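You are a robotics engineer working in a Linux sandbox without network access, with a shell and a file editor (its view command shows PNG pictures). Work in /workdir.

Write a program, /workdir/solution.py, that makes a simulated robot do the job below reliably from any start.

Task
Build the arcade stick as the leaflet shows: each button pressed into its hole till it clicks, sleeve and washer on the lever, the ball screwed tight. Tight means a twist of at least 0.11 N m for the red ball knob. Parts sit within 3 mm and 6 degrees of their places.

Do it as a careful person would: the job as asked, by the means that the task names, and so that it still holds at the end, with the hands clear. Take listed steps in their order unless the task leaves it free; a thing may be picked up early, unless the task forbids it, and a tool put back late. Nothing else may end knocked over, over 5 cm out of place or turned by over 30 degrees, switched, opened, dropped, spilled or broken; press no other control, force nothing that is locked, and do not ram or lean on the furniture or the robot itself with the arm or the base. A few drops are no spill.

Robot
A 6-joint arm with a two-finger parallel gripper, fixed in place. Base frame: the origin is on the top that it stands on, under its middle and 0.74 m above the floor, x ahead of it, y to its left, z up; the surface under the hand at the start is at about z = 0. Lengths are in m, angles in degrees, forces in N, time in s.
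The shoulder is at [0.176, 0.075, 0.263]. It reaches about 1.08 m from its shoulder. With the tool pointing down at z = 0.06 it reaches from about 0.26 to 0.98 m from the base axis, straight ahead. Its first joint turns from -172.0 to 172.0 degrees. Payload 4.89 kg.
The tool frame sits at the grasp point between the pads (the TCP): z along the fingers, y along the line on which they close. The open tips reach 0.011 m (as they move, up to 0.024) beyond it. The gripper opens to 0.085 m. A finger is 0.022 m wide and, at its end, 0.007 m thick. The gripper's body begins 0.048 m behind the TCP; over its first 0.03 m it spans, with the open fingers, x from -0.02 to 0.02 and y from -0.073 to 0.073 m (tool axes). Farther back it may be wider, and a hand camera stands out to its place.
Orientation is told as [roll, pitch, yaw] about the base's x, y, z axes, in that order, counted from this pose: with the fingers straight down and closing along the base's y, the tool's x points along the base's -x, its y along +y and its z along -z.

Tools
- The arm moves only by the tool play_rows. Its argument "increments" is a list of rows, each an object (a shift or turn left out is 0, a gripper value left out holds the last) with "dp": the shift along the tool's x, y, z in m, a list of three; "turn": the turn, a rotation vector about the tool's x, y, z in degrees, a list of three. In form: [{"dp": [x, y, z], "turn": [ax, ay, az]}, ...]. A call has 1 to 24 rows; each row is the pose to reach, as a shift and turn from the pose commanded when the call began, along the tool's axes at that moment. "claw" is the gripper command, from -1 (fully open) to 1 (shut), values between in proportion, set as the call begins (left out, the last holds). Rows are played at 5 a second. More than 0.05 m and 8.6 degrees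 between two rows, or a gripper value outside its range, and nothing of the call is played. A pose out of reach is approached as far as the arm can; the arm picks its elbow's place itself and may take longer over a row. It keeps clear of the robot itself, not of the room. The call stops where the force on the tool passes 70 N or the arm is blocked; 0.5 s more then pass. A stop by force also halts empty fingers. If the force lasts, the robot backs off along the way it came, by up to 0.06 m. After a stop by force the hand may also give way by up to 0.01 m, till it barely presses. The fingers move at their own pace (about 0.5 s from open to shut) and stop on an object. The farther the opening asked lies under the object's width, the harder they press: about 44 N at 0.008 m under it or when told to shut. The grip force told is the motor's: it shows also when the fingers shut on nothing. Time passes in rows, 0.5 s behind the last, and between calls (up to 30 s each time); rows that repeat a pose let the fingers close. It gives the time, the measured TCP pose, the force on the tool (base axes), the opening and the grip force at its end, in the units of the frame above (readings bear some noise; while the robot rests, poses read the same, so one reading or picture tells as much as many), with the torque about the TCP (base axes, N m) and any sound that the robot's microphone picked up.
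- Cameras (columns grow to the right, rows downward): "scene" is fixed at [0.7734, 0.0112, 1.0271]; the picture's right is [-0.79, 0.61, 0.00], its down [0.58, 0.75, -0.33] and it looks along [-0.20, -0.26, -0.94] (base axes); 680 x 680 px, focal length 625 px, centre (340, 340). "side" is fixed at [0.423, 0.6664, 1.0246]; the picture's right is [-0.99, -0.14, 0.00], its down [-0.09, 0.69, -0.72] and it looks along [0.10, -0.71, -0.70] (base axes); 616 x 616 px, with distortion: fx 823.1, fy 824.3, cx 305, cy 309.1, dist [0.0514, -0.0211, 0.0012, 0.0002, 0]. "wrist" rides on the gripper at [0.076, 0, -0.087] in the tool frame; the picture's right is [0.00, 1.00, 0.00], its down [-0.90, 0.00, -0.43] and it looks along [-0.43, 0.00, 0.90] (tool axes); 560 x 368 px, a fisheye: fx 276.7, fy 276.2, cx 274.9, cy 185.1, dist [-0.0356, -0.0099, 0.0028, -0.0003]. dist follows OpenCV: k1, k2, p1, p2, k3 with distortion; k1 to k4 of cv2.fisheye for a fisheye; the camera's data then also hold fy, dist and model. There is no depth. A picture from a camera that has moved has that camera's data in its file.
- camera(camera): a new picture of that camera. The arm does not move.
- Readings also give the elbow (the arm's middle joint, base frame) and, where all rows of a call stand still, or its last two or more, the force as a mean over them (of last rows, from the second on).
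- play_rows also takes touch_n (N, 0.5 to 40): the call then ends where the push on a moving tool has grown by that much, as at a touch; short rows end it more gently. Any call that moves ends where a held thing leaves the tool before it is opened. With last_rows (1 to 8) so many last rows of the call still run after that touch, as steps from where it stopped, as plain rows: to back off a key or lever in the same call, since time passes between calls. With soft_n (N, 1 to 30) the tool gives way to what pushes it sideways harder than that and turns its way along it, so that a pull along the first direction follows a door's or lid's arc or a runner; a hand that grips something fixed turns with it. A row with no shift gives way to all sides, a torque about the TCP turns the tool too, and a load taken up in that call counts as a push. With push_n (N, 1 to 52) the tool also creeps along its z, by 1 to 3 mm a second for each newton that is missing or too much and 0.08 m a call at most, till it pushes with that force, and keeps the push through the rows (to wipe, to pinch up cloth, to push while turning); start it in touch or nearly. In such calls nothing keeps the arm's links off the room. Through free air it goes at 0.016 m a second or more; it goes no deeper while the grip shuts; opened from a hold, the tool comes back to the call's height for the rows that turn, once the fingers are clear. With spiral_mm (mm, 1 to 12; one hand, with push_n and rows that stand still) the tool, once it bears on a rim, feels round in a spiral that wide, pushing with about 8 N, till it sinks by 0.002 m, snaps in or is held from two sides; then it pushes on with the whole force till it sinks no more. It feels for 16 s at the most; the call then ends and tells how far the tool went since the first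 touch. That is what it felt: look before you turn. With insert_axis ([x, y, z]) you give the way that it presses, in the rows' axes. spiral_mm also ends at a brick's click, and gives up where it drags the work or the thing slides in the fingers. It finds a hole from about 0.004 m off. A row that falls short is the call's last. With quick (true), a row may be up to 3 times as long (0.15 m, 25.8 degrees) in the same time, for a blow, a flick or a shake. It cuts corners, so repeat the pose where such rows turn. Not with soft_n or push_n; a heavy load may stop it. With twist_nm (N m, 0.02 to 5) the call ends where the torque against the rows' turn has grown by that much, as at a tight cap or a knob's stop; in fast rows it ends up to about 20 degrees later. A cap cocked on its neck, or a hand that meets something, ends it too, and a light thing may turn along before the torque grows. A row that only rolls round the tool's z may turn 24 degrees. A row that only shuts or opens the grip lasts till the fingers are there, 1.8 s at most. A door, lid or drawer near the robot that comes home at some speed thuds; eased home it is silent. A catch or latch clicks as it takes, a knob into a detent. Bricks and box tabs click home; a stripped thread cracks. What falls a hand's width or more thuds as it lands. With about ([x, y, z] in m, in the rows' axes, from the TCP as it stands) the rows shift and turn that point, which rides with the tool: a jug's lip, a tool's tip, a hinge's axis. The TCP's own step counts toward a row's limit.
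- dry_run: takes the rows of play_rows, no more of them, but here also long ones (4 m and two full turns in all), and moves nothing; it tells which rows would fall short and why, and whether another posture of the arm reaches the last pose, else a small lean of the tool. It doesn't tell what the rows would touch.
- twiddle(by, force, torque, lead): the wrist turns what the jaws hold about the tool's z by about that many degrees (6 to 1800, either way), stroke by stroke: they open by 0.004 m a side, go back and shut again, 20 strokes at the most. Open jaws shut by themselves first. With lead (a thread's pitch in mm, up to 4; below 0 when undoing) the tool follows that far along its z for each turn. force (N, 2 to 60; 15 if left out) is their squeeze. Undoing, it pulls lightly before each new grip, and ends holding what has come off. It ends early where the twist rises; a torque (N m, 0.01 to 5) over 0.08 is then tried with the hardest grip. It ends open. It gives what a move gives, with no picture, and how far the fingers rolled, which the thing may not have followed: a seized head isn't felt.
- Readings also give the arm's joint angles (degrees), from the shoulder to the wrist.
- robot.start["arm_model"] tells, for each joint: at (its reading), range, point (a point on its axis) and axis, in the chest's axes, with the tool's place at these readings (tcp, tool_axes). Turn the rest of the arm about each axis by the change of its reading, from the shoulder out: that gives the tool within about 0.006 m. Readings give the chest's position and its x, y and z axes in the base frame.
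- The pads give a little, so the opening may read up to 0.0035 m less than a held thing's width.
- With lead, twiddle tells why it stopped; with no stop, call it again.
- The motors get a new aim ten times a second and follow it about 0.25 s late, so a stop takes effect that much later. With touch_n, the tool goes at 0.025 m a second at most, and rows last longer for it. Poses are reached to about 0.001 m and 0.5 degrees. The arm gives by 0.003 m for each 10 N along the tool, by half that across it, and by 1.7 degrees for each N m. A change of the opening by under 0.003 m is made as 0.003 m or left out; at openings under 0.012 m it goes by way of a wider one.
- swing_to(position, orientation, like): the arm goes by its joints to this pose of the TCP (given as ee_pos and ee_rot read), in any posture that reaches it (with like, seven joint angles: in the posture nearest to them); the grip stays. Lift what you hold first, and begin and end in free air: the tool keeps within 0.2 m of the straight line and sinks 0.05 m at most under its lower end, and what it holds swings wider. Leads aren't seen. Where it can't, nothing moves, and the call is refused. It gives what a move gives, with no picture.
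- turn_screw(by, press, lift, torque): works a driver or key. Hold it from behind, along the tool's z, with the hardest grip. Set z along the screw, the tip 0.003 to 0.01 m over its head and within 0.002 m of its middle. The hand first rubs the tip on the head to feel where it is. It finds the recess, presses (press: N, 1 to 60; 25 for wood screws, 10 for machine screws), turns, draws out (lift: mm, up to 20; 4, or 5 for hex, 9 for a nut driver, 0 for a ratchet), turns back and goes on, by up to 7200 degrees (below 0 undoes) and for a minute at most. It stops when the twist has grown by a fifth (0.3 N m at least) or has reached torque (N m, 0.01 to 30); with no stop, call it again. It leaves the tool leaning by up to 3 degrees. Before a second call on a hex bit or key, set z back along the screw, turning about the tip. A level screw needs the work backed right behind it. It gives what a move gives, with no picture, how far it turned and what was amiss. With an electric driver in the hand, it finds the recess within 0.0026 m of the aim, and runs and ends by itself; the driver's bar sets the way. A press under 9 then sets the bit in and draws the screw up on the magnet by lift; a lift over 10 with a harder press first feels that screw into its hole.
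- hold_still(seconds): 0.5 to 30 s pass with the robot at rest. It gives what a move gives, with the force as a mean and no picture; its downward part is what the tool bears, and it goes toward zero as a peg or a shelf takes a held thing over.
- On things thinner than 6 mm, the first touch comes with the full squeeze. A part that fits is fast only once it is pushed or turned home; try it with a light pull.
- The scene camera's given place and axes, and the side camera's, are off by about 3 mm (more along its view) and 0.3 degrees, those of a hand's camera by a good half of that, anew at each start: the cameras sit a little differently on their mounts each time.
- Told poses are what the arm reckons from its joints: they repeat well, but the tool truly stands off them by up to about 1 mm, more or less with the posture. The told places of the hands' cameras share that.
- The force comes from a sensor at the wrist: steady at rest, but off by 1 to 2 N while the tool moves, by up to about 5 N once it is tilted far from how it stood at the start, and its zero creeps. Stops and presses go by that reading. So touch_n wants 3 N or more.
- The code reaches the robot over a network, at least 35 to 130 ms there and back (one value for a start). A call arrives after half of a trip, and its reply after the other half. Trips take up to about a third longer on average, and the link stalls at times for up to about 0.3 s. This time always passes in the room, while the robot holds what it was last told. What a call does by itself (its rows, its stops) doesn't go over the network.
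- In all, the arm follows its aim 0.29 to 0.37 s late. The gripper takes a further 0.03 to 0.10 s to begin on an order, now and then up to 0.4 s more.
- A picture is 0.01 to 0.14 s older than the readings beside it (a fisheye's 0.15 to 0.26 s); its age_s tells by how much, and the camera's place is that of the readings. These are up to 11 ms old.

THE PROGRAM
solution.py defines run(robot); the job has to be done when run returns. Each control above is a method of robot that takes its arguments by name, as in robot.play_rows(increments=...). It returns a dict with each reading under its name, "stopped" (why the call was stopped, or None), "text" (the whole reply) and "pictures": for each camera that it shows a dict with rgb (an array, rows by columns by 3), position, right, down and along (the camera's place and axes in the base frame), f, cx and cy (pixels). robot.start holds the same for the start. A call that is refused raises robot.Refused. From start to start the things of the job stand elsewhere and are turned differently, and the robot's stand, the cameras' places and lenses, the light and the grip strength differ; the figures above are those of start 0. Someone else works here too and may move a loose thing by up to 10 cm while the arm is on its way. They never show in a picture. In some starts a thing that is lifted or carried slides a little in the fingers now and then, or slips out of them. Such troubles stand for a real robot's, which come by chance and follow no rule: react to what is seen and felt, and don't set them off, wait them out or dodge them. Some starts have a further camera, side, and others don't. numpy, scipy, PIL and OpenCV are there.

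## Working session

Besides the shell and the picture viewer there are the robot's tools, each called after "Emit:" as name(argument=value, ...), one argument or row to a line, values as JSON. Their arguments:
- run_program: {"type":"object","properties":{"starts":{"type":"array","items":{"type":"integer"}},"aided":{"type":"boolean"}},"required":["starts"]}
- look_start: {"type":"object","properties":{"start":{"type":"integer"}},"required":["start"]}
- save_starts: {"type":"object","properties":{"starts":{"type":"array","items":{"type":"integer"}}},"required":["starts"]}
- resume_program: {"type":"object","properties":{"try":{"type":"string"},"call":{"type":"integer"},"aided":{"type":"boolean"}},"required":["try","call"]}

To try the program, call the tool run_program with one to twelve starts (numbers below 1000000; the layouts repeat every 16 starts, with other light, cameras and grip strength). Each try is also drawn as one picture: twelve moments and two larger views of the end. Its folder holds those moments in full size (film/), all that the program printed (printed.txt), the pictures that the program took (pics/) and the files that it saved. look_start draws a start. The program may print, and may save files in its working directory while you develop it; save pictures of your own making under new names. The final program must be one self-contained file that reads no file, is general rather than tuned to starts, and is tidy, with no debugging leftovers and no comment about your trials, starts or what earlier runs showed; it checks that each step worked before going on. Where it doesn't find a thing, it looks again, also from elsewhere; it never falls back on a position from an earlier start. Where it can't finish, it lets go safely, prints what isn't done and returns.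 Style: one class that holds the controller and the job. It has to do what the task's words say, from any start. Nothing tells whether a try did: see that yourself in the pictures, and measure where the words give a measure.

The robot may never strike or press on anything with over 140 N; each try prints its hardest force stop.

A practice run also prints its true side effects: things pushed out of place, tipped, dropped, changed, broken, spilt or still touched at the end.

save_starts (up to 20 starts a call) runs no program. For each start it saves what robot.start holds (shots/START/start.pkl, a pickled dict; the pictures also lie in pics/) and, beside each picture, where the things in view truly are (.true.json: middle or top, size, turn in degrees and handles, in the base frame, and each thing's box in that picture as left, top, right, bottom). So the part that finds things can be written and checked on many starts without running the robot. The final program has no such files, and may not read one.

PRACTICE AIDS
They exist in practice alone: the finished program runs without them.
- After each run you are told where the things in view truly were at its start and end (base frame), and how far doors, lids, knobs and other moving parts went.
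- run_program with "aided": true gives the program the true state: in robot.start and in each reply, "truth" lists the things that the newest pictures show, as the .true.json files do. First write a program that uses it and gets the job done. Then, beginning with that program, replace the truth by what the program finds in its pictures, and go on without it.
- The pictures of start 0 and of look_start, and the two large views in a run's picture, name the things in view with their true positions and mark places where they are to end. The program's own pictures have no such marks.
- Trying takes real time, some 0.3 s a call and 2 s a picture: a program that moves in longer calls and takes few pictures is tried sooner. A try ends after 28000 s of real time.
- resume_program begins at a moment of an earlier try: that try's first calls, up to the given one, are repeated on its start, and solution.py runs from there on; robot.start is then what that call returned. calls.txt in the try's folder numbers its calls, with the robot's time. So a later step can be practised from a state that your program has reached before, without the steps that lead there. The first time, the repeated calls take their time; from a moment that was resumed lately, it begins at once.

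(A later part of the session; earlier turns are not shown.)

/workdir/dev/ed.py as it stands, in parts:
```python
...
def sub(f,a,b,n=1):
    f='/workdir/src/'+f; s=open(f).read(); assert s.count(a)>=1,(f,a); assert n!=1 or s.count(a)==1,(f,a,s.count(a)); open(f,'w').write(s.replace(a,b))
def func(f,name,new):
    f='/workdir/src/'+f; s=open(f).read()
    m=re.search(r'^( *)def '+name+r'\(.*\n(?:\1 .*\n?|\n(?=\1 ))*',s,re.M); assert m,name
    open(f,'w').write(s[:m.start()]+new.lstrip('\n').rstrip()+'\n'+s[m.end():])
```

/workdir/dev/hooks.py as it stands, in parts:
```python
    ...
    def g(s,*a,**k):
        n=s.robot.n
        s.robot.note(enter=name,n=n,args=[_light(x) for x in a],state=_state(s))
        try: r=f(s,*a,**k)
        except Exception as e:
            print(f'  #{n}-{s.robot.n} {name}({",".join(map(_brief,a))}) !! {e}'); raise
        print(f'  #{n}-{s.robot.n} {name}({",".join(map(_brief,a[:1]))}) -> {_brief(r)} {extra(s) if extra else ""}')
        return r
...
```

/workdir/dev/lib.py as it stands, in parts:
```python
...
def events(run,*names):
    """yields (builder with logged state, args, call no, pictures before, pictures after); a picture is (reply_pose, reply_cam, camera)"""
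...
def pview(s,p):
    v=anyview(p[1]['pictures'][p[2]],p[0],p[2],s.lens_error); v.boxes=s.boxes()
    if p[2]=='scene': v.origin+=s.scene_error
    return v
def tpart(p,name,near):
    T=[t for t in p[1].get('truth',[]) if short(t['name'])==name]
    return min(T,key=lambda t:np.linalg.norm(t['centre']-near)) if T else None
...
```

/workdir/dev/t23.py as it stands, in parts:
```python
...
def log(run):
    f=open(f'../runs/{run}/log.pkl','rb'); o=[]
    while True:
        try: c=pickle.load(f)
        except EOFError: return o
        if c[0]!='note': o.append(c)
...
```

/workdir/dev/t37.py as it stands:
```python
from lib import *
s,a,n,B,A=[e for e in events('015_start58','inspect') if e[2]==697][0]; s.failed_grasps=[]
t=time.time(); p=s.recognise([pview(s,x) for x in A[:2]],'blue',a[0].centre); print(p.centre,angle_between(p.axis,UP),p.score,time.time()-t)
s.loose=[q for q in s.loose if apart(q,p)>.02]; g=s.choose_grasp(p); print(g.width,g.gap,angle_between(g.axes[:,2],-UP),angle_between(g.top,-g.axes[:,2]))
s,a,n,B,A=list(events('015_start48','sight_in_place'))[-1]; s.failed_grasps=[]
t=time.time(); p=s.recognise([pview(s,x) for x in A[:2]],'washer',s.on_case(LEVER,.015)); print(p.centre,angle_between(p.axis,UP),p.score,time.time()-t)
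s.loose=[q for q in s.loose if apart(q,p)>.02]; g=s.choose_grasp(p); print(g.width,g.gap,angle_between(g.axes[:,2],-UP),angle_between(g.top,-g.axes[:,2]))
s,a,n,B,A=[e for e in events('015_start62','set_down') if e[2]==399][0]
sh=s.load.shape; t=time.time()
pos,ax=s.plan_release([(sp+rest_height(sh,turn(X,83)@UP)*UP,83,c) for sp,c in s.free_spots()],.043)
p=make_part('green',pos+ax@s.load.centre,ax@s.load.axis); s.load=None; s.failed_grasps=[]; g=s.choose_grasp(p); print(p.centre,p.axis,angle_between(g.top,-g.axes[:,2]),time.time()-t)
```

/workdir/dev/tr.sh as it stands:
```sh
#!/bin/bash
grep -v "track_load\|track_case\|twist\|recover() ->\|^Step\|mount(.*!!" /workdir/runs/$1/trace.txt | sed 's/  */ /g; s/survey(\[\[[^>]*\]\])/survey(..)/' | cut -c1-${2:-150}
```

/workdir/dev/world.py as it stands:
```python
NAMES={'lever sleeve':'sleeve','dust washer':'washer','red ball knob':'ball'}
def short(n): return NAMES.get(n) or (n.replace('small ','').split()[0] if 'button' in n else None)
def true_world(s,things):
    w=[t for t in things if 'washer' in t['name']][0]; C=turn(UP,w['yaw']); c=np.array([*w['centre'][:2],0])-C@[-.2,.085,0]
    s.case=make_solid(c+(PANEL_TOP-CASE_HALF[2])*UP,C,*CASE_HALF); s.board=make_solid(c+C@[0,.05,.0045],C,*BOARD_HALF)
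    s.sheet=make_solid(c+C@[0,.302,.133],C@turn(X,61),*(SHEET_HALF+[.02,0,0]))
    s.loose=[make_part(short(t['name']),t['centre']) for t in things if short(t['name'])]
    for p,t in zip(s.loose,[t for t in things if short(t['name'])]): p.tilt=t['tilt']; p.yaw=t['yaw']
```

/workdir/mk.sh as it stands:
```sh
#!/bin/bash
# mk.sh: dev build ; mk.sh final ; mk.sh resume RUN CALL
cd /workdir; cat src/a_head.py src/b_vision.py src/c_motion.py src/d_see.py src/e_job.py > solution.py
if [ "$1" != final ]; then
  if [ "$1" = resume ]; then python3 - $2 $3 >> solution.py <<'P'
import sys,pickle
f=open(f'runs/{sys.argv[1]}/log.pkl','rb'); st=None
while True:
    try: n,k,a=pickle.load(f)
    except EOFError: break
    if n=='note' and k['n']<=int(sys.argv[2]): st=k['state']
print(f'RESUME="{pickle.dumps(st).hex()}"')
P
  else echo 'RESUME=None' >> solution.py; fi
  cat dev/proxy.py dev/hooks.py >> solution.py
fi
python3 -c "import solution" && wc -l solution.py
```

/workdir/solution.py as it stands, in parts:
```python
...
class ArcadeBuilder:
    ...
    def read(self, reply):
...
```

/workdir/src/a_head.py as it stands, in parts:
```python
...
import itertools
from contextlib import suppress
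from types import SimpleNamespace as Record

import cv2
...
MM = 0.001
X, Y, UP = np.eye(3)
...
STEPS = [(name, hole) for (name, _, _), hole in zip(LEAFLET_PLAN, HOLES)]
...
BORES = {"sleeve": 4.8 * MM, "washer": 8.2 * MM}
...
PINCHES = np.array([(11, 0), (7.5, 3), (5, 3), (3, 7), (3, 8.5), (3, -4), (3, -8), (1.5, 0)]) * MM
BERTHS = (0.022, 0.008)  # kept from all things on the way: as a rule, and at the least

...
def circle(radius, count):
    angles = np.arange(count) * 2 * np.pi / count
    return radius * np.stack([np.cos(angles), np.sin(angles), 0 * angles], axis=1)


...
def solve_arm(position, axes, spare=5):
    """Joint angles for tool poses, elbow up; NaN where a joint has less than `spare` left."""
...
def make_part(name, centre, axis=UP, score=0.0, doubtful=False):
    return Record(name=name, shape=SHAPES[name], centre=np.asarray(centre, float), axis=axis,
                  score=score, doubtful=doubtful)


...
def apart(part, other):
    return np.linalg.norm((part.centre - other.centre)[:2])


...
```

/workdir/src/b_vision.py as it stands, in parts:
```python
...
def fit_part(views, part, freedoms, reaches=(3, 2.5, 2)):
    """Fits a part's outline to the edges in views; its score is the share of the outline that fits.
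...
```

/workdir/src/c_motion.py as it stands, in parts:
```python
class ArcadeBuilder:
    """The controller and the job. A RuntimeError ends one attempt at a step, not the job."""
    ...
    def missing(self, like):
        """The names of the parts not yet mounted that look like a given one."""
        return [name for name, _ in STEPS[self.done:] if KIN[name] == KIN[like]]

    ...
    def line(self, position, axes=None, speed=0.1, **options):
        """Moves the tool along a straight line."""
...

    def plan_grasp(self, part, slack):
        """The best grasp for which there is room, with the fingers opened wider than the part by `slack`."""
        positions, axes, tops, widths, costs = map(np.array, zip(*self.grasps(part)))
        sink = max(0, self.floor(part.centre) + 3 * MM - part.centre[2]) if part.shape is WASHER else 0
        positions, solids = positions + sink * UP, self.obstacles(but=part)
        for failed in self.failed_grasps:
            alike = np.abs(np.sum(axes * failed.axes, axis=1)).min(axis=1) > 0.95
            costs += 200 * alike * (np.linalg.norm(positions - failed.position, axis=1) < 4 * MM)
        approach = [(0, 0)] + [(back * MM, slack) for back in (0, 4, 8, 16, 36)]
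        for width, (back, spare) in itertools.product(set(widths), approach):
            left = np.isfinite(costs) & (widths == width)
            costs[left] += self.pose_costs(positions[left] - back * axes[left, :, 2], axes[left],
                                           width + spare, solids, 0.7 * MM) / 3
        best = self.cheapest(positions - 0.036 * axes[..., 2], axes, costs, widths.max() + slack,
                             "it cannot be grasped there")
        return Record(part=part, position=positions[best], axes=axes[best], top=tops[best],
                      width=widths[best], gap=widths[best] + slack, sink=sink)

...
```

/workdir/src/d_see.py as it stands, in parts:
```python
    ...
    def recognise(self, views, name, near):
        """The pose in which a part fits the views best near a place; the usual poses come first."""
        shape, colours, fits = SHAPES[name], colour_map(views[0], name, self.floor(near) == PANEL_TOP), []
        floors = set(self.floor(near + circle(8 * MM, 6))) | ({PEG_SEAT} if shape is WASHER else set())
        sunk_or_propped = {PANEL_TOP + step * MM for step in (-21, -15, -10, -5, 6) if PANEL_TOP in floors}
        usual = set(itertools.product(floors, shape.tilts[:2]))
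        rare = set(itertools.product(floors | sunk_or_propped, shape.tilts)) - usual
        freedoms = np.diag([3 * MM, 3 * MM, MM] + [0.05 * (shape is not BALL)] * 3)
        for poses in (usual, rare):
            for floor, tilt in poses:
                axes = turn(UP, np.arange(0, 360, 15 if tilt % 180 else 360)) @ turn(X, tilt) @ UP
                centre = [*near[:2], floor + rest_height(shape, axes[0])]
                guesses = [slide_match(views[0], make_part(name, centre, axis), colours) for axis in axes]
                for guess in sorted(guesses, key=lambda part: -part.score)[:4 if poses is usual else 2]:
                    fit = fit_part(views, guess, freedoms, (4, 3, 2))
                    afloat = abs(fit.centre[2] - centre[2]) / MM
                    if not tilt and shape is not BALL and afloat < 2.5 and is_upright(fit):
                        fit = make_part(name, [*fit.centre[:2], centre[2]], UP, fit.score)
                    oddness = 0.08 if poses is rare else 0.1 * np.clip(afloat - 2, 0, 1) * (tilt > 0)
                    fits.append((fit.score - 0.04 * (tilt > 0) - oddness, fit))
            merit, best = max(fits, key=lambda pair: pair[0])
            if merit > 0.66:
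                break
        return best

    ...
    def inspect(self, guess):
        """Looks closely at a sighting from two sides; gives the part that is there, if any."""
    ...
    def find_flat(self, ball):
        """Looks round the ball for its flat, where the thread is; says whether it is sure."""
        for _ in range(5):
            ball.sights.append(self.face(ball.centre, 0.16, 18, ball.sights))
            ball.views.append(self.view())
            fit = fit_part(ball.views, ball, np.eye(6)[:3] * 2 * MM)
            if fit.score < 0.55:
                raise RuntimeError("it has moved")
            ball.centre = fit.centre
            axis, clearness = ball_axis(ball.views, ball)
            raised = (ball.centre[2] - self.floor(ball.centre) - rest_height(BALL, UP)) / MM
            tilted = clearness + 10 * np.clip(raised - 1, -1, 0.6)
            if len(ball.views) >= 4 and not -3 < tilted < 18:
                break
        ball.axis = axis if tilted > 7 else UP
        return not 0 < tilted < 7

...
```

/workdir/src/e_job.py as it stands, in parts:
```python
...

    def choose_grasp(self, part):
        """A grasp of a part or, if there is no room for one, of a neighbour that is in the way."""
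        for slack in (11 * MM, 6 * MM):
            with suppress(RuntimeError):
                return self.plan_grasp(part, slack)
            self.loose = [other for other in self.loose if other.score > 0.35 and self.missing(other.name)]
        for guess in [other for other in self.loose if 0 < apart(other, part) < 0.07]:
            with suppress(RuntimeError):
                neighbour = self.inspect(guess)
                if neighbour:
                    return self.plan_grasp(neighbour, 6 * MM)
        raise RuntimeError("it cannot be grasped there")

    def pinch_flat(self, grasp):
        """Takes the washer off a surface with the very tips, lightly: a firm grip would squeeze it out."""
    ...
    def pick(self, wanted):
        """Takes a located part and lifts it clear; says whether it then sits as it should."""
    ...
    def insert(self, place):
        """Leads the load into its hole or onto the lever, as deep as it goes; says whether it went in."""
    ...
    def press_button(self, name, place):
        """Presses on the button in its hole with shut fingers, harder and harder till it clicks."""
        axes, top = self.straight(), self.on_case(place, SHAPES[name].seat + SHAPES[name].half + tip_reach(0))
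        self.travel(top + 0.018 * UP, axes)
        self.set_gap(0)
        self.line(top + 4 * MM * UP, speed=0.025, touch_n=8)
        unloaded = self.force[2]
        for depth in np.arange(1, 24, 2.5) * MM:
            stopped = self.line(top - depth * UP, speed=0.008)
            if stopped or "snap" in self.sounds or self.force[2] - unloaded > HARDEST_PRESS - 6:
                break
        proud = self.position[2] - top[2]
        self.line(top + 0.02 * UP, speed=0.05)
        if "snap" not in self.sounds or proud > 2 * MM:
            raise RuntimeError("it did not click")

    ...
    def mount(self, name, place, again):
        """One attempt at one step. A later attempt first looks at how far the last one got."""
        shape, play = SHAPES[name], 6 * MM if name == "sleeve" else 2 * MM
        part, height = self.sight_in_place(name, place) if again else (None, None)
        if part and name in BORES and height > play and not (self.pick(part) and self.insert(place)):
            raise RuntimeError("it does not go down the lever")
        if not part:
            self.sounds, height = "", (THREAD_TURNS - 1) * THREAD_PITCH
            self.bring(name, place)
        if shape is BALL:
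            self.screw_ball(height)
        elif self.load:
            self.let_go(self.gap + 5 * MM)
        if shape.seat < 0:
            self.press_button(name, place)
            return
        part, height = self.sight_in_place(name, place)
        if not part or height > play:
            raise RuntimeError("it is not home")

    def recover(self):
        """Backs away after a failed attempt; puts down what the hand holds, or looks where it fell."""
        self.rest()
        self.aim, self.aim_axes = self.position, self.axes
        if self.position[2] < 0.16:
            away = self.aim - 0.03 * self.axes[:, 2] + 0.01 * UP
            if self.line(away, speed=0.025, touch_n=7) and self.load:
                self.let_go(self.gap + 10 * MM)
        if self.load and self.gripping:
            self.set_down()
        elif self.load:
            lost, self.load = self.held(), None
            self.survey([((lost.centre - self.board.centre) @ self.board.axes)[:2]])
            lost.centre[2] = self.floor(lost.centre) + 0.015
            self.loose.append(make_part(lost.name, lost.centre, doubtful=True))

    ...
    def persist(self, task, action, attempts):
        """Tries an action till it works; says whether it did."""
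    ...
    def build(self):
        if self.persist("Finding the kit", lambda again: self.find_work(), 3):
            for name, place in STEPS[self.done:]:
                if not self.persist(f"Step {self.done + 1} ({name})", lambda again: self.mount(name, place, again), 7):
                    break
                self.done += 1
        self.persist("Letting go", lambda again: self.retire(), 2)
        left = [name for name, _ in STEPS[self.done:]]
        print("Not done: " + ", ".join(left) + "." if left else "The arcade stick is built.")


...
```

View /workdir/tmp/a.png

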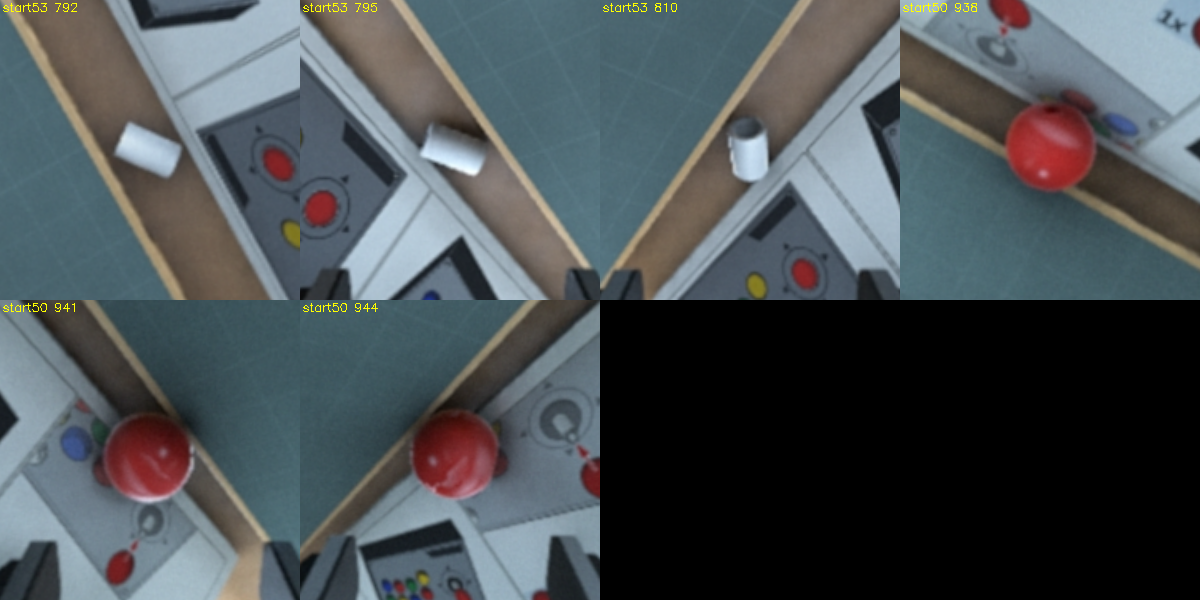

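```bash
cd /workdir; cp -r src tmp/src_019; cd dev; python3 - <<'E'
from ed import *
sub('a_head.py','''BERTHS = (0.022''','''# How much wider than a part the fingers open, and how far they keep from other things.
ROOMY, NARROW, BRUSHING = np.array([(11, 0.7), (6, 0.7), (4, -1)]) * MM
BERTHS = (0.022''')
sub('c_motion.py','''    def plan_grasp(self, part, slack):
        """The best grasp for which there is room, with the fingers opened wider than the part by `slack`."""''','''    def plan_grasp(self, part, slack, room):
        """The best grasp that has so much room, with the fingers opened wider than the part by `slack`."""''')
sub('c_motion.py','width + spare, solids, 0.7 * MM) / 3','width + spare, solids, room) / 3')
func('e_job.py','choose_grasp','''
    def choose_grasp(self, part):
        """A grasp of a part or, if there is no room for one, of a neighbour that is in the way."""
        for margins in (ROOMY, NARROW):
            with suppress(RuntimeError):
                return self.plan_grasp(part, *margins)
            self.loose = [other for other in self.loose if other.score > 0.35 and self.missing(other.name)]
        for guess in [other for other in self.loose if 0 < apart(other, part) < 0.07]:
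            with suppress(RuntimeError):
                neighbour = self.inspect(guess)
                if neighbour:
                    return self.plan_grasp(neighbour, *NARROW)
        return self.plan_grasp(part, *BRUSHING)
''')
sub('d_see.py','near + circle(8 * MM, 6)','near + circle(14 * MM, 8)')
sub('e_job.py','''        self.line(top + 4 * MM * UP, speed=0.025, touch_n=8)
        unloaded''','''        if self.line(top + 4 * MM * UP, speed=0.025, touch_n=8):
            raise RuntimeError("it sits askew in its hole")
        unloaded''')
sub('e_job.py','''        if part and name in BORES and height > play and not (self.pick(part) and self.insert(place)):
            raise RuntimeError("it does not go down the lever")
''','''        if part and name in BORES and height > play and not (self.pick(part) and self.insert(place)):
            raise RuntimeError("it does not go down the lever")
        if part and shape.seat < 0 and height > 3.5 * MM:
            self.loose.append(make_part(name, part.centre, score=2.0))
            part = None
''')
sub('e_job.py','''        if self.position[2] < 0.16:
            away = self.aim - 0.03 * self.axes[:, 2] + 0.01 * UP
            if self''','''        away = self.aim - 0.03 * self.axes[:, 2] + 0.01 * UP
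        if self.position[2] < 0.16 and np.isfinite(solve_arm(away, self.axes, -3)[0]):
            if self''')
E
cat > t42.py <<'E'
from t23 import *
import glob,os
# press statistics: height at first force, travel at the snap, peak force
R=[]
for run in sorted(glob.glob('../runs/01[49]*')):
    run=os.path.basename(run); C=log(run)
    for i,(n,k,a) in enumerate(C):
        if 'snap' in str(a.get('heard','')):
            b=C[i-1][2]
            if 'ee_pos' in b: R.append((run,i,a['finger_gap'],b['wrist_force'][2],a['wrist_force'][2],(b['ee_pos'][2]-a['ee_pos'][2])*1e3))
        if k.get('touch_n')==8 and a['finger_gap']<.002 and a['stopped']: print('proud',run,i)
A=np.array([r[2:] for r in R]); print(len(A)); print(np.percentile(A,[0,5,50,95,99,100],axis=0).round(3))
print([r for r in R if r[2]>.002][:5])
E
python3 t42.py; cd ..; ./mk.sh resume 019_start50 520; cat >> solution.py <<'E'
STEPS_ALL=STEPS
_m=ArcadeBuilder.mount
def _mount(s,*a):
    if s.done>6: raise SystemError('end of test')
    return _m(s,*a)
ArcadeBuilder.mount=_mount
_p=ArcadeBuilder.persist
ArcadeBuilder.persist=lambda s,t,a,n:_p(s,t,(lambda again:a(True)),n)
E
```

```text
proud 019_start50 528
225
[[ 0.     9.5   -0.4    0.1  ]
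 [ 0.    14.72  18.88   0.6  ]
 [ 0.    24.    28.4    0.9  ]
 [ 0.    33.22  37.08   1.2  ]
 [ 0.    35.704 39.376  1.376]
 [ 0.    43.8   43.5    2.   ]]
[]
1556 solution.py
```

Emit:
resume_program(
  try="019_start50",
  call=520,
  aided=true,
)

```text
start 50: the program ran to its end; ended at 997 s after 52 calls; force stops 0; side effects: none; picture: runs/020_start50/film.png
truly, at the start (base frame, m): lever sleeve middle [0.619, -0.365, 0.021], turned -156.0 degrees; dust washer middle [0.8, -0.29, 0.018], turned -180.0 degrees; red arcade button middle [0.353, -0.068, 0.016], turned 34.0 degrees; blue arcade button middle [0.949, -0.349, 0.016], turned 53.0 degrees; yellow arcade button middle [0.919, -0.175, 0.025], turned -169.0 degrees; green arcade button middle [0.255, -0.233, 0.016], turned 106.0 degrees; yellow arcade button middle [0.529, -0.341, 0.025], turned -34.0 degrees; green arcade button middle [0.811, -0.204, 0.025], turned 175.0 degrees; red arcade button middle [0.801, -0.395, 0.025], turned -165.0 degrees; blue arcade button middle [0.385, -0.157, 0.025], turned 172.0 degrees; small white arcade button middle [0.422, -0.318, 0.025], turned 164.0 degrees; small orange arcade button middle [0.885, -0.224, 0.025], turned -87.0 degrees; red ball knob middle [0.364, -0.319, 0.025], turned -79.0 degrees; arcade stick case middle [0.6, -0.205, 0.053], turned 180.0 degrees
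truly, at the end (base frame, m): lever sleeve middle [0.619, -0.365, 0.021], turned -156.0 degrees; dust washer middle [0.8, -0.29, 0.018], turned -180.0 degrees; red arcade button middle [0.371, 0.0, 0.016], turned 22.0 degrees; blue arcade button middle [0.949, -0.349, 0.016], turned 53.0 degrees; yellow arcade button middle [0.528, -0.229, 0.058], turned 122.0 degrees; green arcade button middle [0.255, -0.233, 0.016], turned 106.0 degrees; yellow arcade button middle [0.613, -0.174, 0.058], turned -35.0 degrees; green arcade button middle [0.488, -0.223, 0.058], turned 168.0 degrees; red arcade button middle [0.608, -0.215, 0.058], turned -169.0 degrees; blue arcade button middle [0.568, -0.229, 0.058], turned 112.0 degrees; small white arcade button middle [0.55, -0.275, 0.058], turned -137.0 degrees; small orange arcade button middle [0.51, -0.275, 0.058], turned -39.0 degrees; red ball knob middle [0.364, -0.319, 0.025], turned -79.0 degrees; arcade stick case middle [0.6, -0.205, 0.053], turned -180.0 degrees; arcade work board middle [0.6, -0.255, 0.011], turned -180.0 degrees; arcade stick leaflet middle [0.582, -0.528, 0.133], turned 180.0 degrees
Traceback (most recent call last):
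SystemError: end of test
done 7 calls 52 robot 998s real 87s cpu 27s
```

```bash
cd /workdir/dev; ./tr.sh 020_start50 150 | head -12; cd ..; ./mk.sh resume 019_start50 932
```

```text
 #0-5 sight_in_place(yellow) -> [<yellow [ 611.9 -176.7 67.8] t0 s0.47>,0.0098] 
 #5-10 inspect(<yellow [ 611.9 -176.7 67.8] t0 s2.00>) -> <yellow [ 610.4 -179.2 70. ] t0 s0.85> 
 #10-17 pick(<yellow [ 610.4 -179.2 70. ] t0 s0.85>) -> True load [ 0.7 -0.1 24.8] -0 gap 0.0337
 #17-19 insert([-0.013 -0.031 0. ]) -> False ('<yellow [ 613.8 -173.8 107.6] t0 s0.00>', array([0.3, 0.2, 0.1]))
 #19-26 set_down() -> None 
 #26-31 inspect(<yellow [613.2 1. 16.1] t0 s2.00>) -> <yellow [616. 9.4 16. ] t0 s0.85> 
 #31-38 pick(<yellow [616. 9.4 16. ] t0 s0.85>) -> True load [-0.5 -0.2 23.9] 0 gap 0.0331
 #38-43 insert([-0.013 -0.031 0. ]) -> True ('<yellow [ 613.8 -175.6 68. ] t0 s0.00>', array([0.3, 0. , 0.9]))
 #45-52 press_button(yellow) -> None 
 #0-52 mount(yellow) -> None ==== t=998
Traceback (most recent call last):
 File "solution.py", line 1554, in run
1556 solution.py
```

Emit:
resume_program(
  try="019_start50",
  call=932,
  aided=true,
)

```text
start 50: the program ran to its end; ended at 1949 s after 157 calls; force stops 1, the hardest at 133 N; side effects: none; picture: runs/021_start50/film.png
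truly, at the start (base frame, m): lever sleeve middle [0.619, -0.365, 0.021], turned -156.0 degrees; dust washer middle [0.8, -0.29, 0.018], turned -180.0 degrees; red arcade button middle [0.353, -0.068, 0.016], turned 34.0 degrees; blue arcade button middle [0.949, -0.349, 0.016], turned 53.0 degrees; yellow arcade button middle [0.919, -0.175, 0.025], turned -169.0 degrees; green arcade button middle [0.255, -0.233, 0.016], turned 106.0 degrees; yellow arcade button middle [0.529, -0.341, 0.025], turned -34.0 degrees; green arcade button middle [0.811, -0.204, 0.025], turned 175.0 degrees; red arcade button middle [0.801, -0.395, 0.025], turned -165.0 degrees; blue arcade button middle [0.385, -0.157, 0.025], turned 172.0 degrees; small white arcade button middle [0.422, -0.318, 0.025], turned 164.0 degrees; small orange arcade button middle [0.885, -0.224, 0.025], turned -87.0 degrees; red ball knob middle [0.364, -0.319, 0.025], turned -79.0 degrees; arcade stick case middle [0.6, -0.205, 0.053], turned 180.0 degrees
truly, at the end (base frame, m): lever sleeve middle [0.619, -0.366, 0.021], turned -156.0 degrees; dust washer middle [0.8, -0.291, 0.018], turned 180.0 degrees; red arcade button middle [0.534, -0.188, 0.059], turned 72.0 degrees; blue arcade button middle [0.976, -0.083, 0.016], turned 41.0 degrees; yellow arcade button middle [0.529, -0.23, 0.058], turned 122.0 degrees; green arcade button middle [0.574, -0.189, 0.058], turned -109.0 degrees; yellow arcade button middle [0.614, -0.175, 0.058], turned -34.0 degrees; green arcade button middle [0.489, -0.224, 0.058], turned 168.0 degrees; red arcade button middle [0.609, -0.216, 0.058], turned -169.0 degrees; blue arcade button middle [0.569, -0.23, 0.058], turned 112.0 degrees; small white arcade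 button middle [0.551, -0.276, 0.058], turned -137.0 degrees; small orange arcade button middle [0.511, -0.276, 0.058], turned -39.0 degrees; red ball knob middle [0.689, -0.201, 0.104], turned -149.0 degrees; arcade stick case middle [0.601, -0.206, 0.053], turned -180.0 degrees; arcade work board middle [0.6, -0.256, 0.011], turned 180.0 degrees; arcade stick leaflet middle [0.582, -0.528, 0.133], turned 180.0 degrees
The arcade stick is built.
done 13 calls 157 robot 1949s real 294s cpu 30s
```

```bash
cd /workdir/dev; ./tr.sh 021_start50 150 | head -30; cd ..; ./mk.sh resume 019_start53 790
```

```text
 #0-2 inspect(<red [ 683.9 -418.7 16. ] t0 s0.89>) -> None 
 #2-7 inspect(<red [ 723.9 -396.3 25. ] t0 s0.94>) -> <ball [ 723.1 -397.2 26.2] t0 s0.86> 
 #7-13 find_flat(<ball [ 723. -396.8 26.7] t120 s0.86>) -> True 
 #13-24 pick(<ball [ 723. -396.8 26.7] t120 s0.86>) -> True load [ 1. 0.2 12.7] 98 gap 0.0337
 #24-32 set_down() -> None 
 #32-37 inspect(<ball [610.2 0.8 17.3] t45 s2.00>) -> <ball [614. -0.1 16.3] t0 s0.88> 
 #37-50 find_flat(<ball [614.2 -0.3 17.1] t42 s0.88>) -> True 
 #50-57 pick(<ball [614.2 -0.3 17.1] t42 s0.88>) -> True load [-3.9 -0. 15.9] 42 gap 0.034
 #57-64 set_down() -> None 
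 #64-69 inspect(<ball [612.2 1.6 16.6] t0 s2.00>) -> <ball [612.1 -0.2 15.2] t0 s0.93> 
 #69-74 find_flat(<ball [612.2 -0.2 15.8] t0 s0.93>) -> True 
 #74-83 pick(<ball [612.2 -0.2 15.8] t0 s0.93>) -> True load [ 0.2 0.2 12.6] -0 gap 0.0337
 #88-93 start_thread(-0.3000) -> True 
 #83-93 insert([-0.088 -0.005 0. ]) -> True ('<ball [ 689.7 -201.2 109.3] t1 s0.00>', array([-1. , 0.7, -3.3]))
 #93-150 screw_ball(0.0050) -> None 
 #150-155 sight_in_place(ball) -> [<ball [ 689.2 -201.8 104. ] t0 s0.82>,0.0002] 
 #0-155 mount(ball) -> None ==== t=1946
The arcade stick is built.
1556 solution.py
```

Emit:
resume_program(
  try="019_start53",
  call=790,
  aided=true,
)

```text
start 53: the program ran to its end; ended at 1929 s after 277 calls; force stops 0; side effects: none; picture: runs/022_start53/film.png
truly, at the start (base frame, m): lever sleeve middle [0.59, -0.367, 0.021], turned -95.0 degrees; dust washer middle [0.8, -0.29, 0.018], turned -180.0 degrees; red arcade button middle [0.318, -0.185, 0.025], turned 172.0 degrees; blue arcade button middle [0.849, -0.227, 0.025], turned 172.0 degrees; yellow arcade button middle [0.728, -0.013, 0.016], turned -62.0 degrees; green arcade button middle [0.374, -0.392, 0.025], turned -50.0 degrees; yellow arcade button middle [0.523, -0.34, 0.025], turned 79.0 degrees; green arcade button middle [0.901, -0.153, 0.025], turned -135.0 degrees; red arcade button middle [0.714, -0.404, 0.025], turned 158.0 degrees; blue arcade button middle [0.344, -0.035, 0.016], turned -62.0 degrees; small white arcade button middle [0.449, -0.353, 0.025], turned 130.0 degrees; small orange arcade button middle [0.89, -0.327, 0.025], turned 160.0 degrees; red ball knob middle [0.284, -0.255, 0.025], turned 133.0 degrees; arcade stick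 case middle [0.6, -0.205, 0.053], turned 180.0 degrees
truly, at the end (base frame, m): lever sleeve middle [0.688, -0.2, 0.076], turned -104.0 degrees; dust washer middle [0.688, -0.2, 0.065], turned -179.0 degrees; red arcade button middle [0.533, -0.188, 0.058], turned -60.0 degrees; blue arcade button middle [0.568, -0.229, 0.058], turned 79.0 degrees; yellow arcade button middle [0.613, -0.174, 0.058], turned -43.0 degrees; green arcade button middle [0.488, -0.224, 0.058], turned -88.0 degrees; yellow arcade button middle [0.528, -0.229, 0.058], turned 124.0 degrees; green arcade button middle [0.573, -0.188, 0.058], turned -170.0 degrees; red arcade button middle [0.608, -0.215, 0.058], turned 155.0 degrees; blue arcade button middle [0.493, -0.183, 0.058], turned 67.0 degrees; small white arcade button middle [0.551, -0.275, 0.058], turned -129.0 degrees; small orange arcade button middle [0.511, -0.275, 0.058], turned 63.0 degrees; red ball knob middle [0.688, -0.2, 0.104], turned 119.0 degrees; arcade stick case middle [0.6, -0.205, 0.053], turned -180.0 degrees; arcade work board middle [0.6, -0.255, 0.011], turned 180.0 degrees; arcade stick leaflet middle [0.59, -0.538, 0.133], turned 180.0 degrees
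Step 11 (sleeve): the fingers met something.
Step 11 (sleeve): the fingers met something.
Step 11 (sleeve): the fingers met something.
Step 11 (sleeve): the fingers met something.
Step 11 (sleeve): the fingers met something.
The arcade stick is built.
done 13 calls 277 robot 1929s real 506s cpu 75s
```

```bash
cd /workdir/dev; ./tr.sh 022_start53 150 | head -30
```

```text
 #0-5 inspect(<white [ 509.6 -422.5 16. ] t0 s0.66>) -> <sleeve [ 510.2 -425.9 6.8] t89 s0.72> 
 #5-9 inspect(<white [ 529.6 -456.2 16. ] t0 s0.42>) -> None 
 #5-9 pick(<sleeve [ 510.2 -425.9 6.8] t89 s0.72>) !! it cannot be grasped there
 #11-15 sight_in_place(sleeve) -> [None,None] 
 #15-20 inspect(<white [ 509.5 -426.2 16. ] t0 s0.69>) -> <sleeve [ 509.8 -426.6 6.1] t92 s0.64> 
 #20-25 pick(<sleeve [ 509.8 -426.6 6.1] t92 s0.64>) !! the fingers met something
 #27-32 sight_in_place(sleeve) -> [None,None] 
 #32-36 inspect(<sleeve [ 509.8 -426.6 6.1] t92 s0.64>) -> <sleeve [ 509.2 -426.9 8.1] t91 s0.71> 
 #36-41 pick(<sleeve [ 509.2 -426.9 8.1] t91 s0.71>) !! the fingers met something
 #43-48 sight_in_place(sleeve) -> [None,None] 
 #48-52 inspect(<sleeve [ 509.2 -426.9 8.1] t91 s0.71>) -> <sleeve [ 509.2 -426.8 8.5] t90 s0.71> 
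 #52-59 pick(<sleeve [ 509.2 -426.8 8.5] t90 s0.71>) !! the fingers met something
 #61-65 sight_in_place(sleeve) -> [None,None] 
 #65-69 inspect(<sleeve [ 509.2 -426.8 8.5] t90 s0.71>) -> <sleeve [ 508.7 -426.8 8.7] t91 s0.76> 
 #69-73 pick(<sleeve [ 508.7 -426.8 8.7] t91 s0.76>) !! the fingers met something
 #75-79 sight_in_place(sleeve) -> [None,None] 
 #79-83 inspect(<sleeve [ 508.7 -426.8 8.7] t91 s0.76>) -> <sleeve [ 510.2 -426.9 7.9] t92 s0.68> 
 #83-92 pick(<sleeve [ 510.2 -426.9 7.9] t92 s0.68>) !! the fingers met something
 #94-98 sight_in_place(sleeve) -> [None,None] 
 #98-102 inspect(<sleeve [ 510.2 -426.9 7.9] t92 s0.68>) -> <sleeve [ 509.1 -426.8 8.4] t91 s0.71> 
 #102-110 pick(<sleeve [ 509.1 -426.8 8.4] t91 s0.71>) -> True load [-2.6 0. 29.4] -49 gap 0.0135
 #110-118 set_down() -> None 
 #118-123 inspect(<sleeve [ 315.5 -356.5 20.3] t0 s2.00>) -> <sleeve [ 315.1 -356.9 20.5] t0 s0.63> 
 #123-134 pick(<sleeve [ 315.1 -356.9 20.5] t0 s0.63>) -> True load [-0.9 0.1 22.6] 0 gap 0.0139
 #134-143 insert([-0.088 -0.005 0. ]) -> True ('<sleeve [ 688. -199.1 77.1] t0 s0.00>', array([-0.2, -0.2, -0.6]))
 #145-149 sight_in_place(sleeve) -> [<sleeve [ 687.6 -198.7 75.6] t0 s0.45>,0.0001] 
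 #94-149 mount(sleeve) -> None ==== t=1696
 #149-154 inspect(<washer [ 799.3 -286.8 10.2] t0 s0.44>) -> <washer [ 800.5 -289.9 18.2] t0 s0.61> 
 #154-161 pick(<washer [ 800.5 -289.9 18.2] t0 s0.61>) -> True load [ 0. 0.1 18. ] -0 gap 0.038
 #161-175 insert([-0.088 -0.005 0. ]) -> True ('<washer [ 687.6 -199.3 74.6] t0 s0.00>', array([ 0. , -0.5, -0.2]))
```

```bash
cd /workdir/dev; cat > t43.py <<'E'
from lib import *
for s,args,n,B,A in events('019_start50','inspect'):
    if n<930: continue
    V=[pview(s,p) for p in A[:3]]
    f=s.recognise(V[:2],'ball',args[0].centre); g=fit_part(V,f,np.eye(6)[:3]*2*MM)
    print(n,(f.centre*1e3).round(1),round(f.score,2),(g.centre*1e3).round(1),round(g.score,2),tpart(A[0],'ball',f.centre)['centre'])
    for m in (ROOMY,NARROW,BRUSHING):
        try: s.loose=[g]; s.plan_grasp(g,*m); print('   grasp',m); break
        except RuntimeError as e: print('   ',e)
E
python3 t43.py; python3 t37.py | tail -20
```

```text
936 [ 681.3 -422.6   22.9] 0.66 [ 681.2 -422.7   22.7] 0.61 [0.68, -0.421, 0.022]
   grasp [0.011  0.0007]
950 [ 681.3 -422.5   22.9] 0.69 [ 681.3 -422.5   22.7] 0.65 [0.68, -0.421, 0.022]
   grasp [0.011  0.0007]
964 [ 681.  -422.4   22.8] 0.73 [ 681.  -422.5   22.7] 0.67 [0.68, -0.421, 0.022]
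   grasp [0.011  0.0007]
978 [ 681.2 -422.5   22.8] 0.64 [ 681.1 -422.6   22.6] 0.61 [0.68, -0.421, 0.022]
   grasp [0.011  0.0007]
992 [ 681.2 -422.4   23. ] 0.66 [ 681.1 -422.5   22.8] 0.63 [0.68, -0.421, 0.022]
   grasp [0.011  0.0007]
1006 [ 681.1 -422.5   22.9] 0.66 [ 681.1 -422.6   22.7] 0.61 [0.68, -0.421, 0.022]
   grasp [0.011  0.0007]
[ 0.49162522 -0.17956653  0.07391167] 131.04328719877785 0.6488676593229855 4.842626333236694
0.029200000000000004 0.0402 5.459898303016316 126.00000000018997
[ 0.62789616 -0.34732836  0.08484765] 45.66979670534492 0.7417212145811352 2.7800939083099365
0.038 0.049 45.66979670539304 0.0001145998329103289
[ 0.49338143 -0.00033295  0.01625828] [-0.25523741  0.95916721  0.12186934] 35.0000000002332 2.8362503051757812
```

```bash
cd /workdir/dev; python3 - <<'E'
from ed import *
sub('d_see.py','''            if fit.score < 0.55:
                raise RuntimeError("it has moved")''','''            if fit.score < 0.65 * ball.score:
                raise RuntimeError("it has moved")''')
sub('e_job.py','''                if not self.persist(f"Step {self.done + 1} ({name})", lambda again: self.mount(name, place, again), 7):''','''                if not self.persist(f"Step {self.done + 1} ({name})", partial(self.mount, name, place), 10):''')
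sub('a_head.py','from contextlib import suppress\n','from contextlib import suppress\nfrom functools import partial\n')
E
cd ..; ./mk.sh final; python3 -m pyflakes solution.py 2>&1 | head; python3 - <<'E'
import ast,re,collections
src=open('/workdir/solution.py').read(); t=ast.parse(src)
words=collections.Counter(re.findall(r'[A-Za-z_]\w*',src))
for n in ast.walk(t):
    if isinstance(n,ast.FunctionDef):
        if words[n.name]<2: print('unused def',n.name)
        st={x.id for x in ast.walk(n) if isinstance(x,ast.Name) and isinstance(x.ctx,ast.Store)}|{a.arg for a in n.args.args}
        ld={x.id for x in ast.walk(n) if isinstance(x,ast.Name) and isinstance(x.ctx,ast.Load)}
        if st-ld-{'_'}: print(n.name,'unused',st-ld-{'_'})
for n in t.body:
    if isinstance(n,ast.Assign):
        for x in ast.walk(n):
            if isinstance(x,ast.Name) and isinstance(x.ctx,ast.Store) and words[x.id]<2: print('unused const',x.id)
print(max(map(len,src.splitlines())), [l for l in src.splitlines() if 'print(' in l or 'truth' in l or 'open(' in l])
print(re.findall(r'.*\n\n\n\n+.*',src))
E
```

```text
1499 solution.py
python3.13: No module named pyflakes
unused def run
unused def __init__
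120 ['                print(f"One look is left out: {trouble}.")', '                    print(f"One look is left out: {trouble}.")', '                print(f"{task}: {trouble}.")', '        print("Not done: " + ", ".join(left) + "." if left else "The arcade stick is built.")']
[]
```

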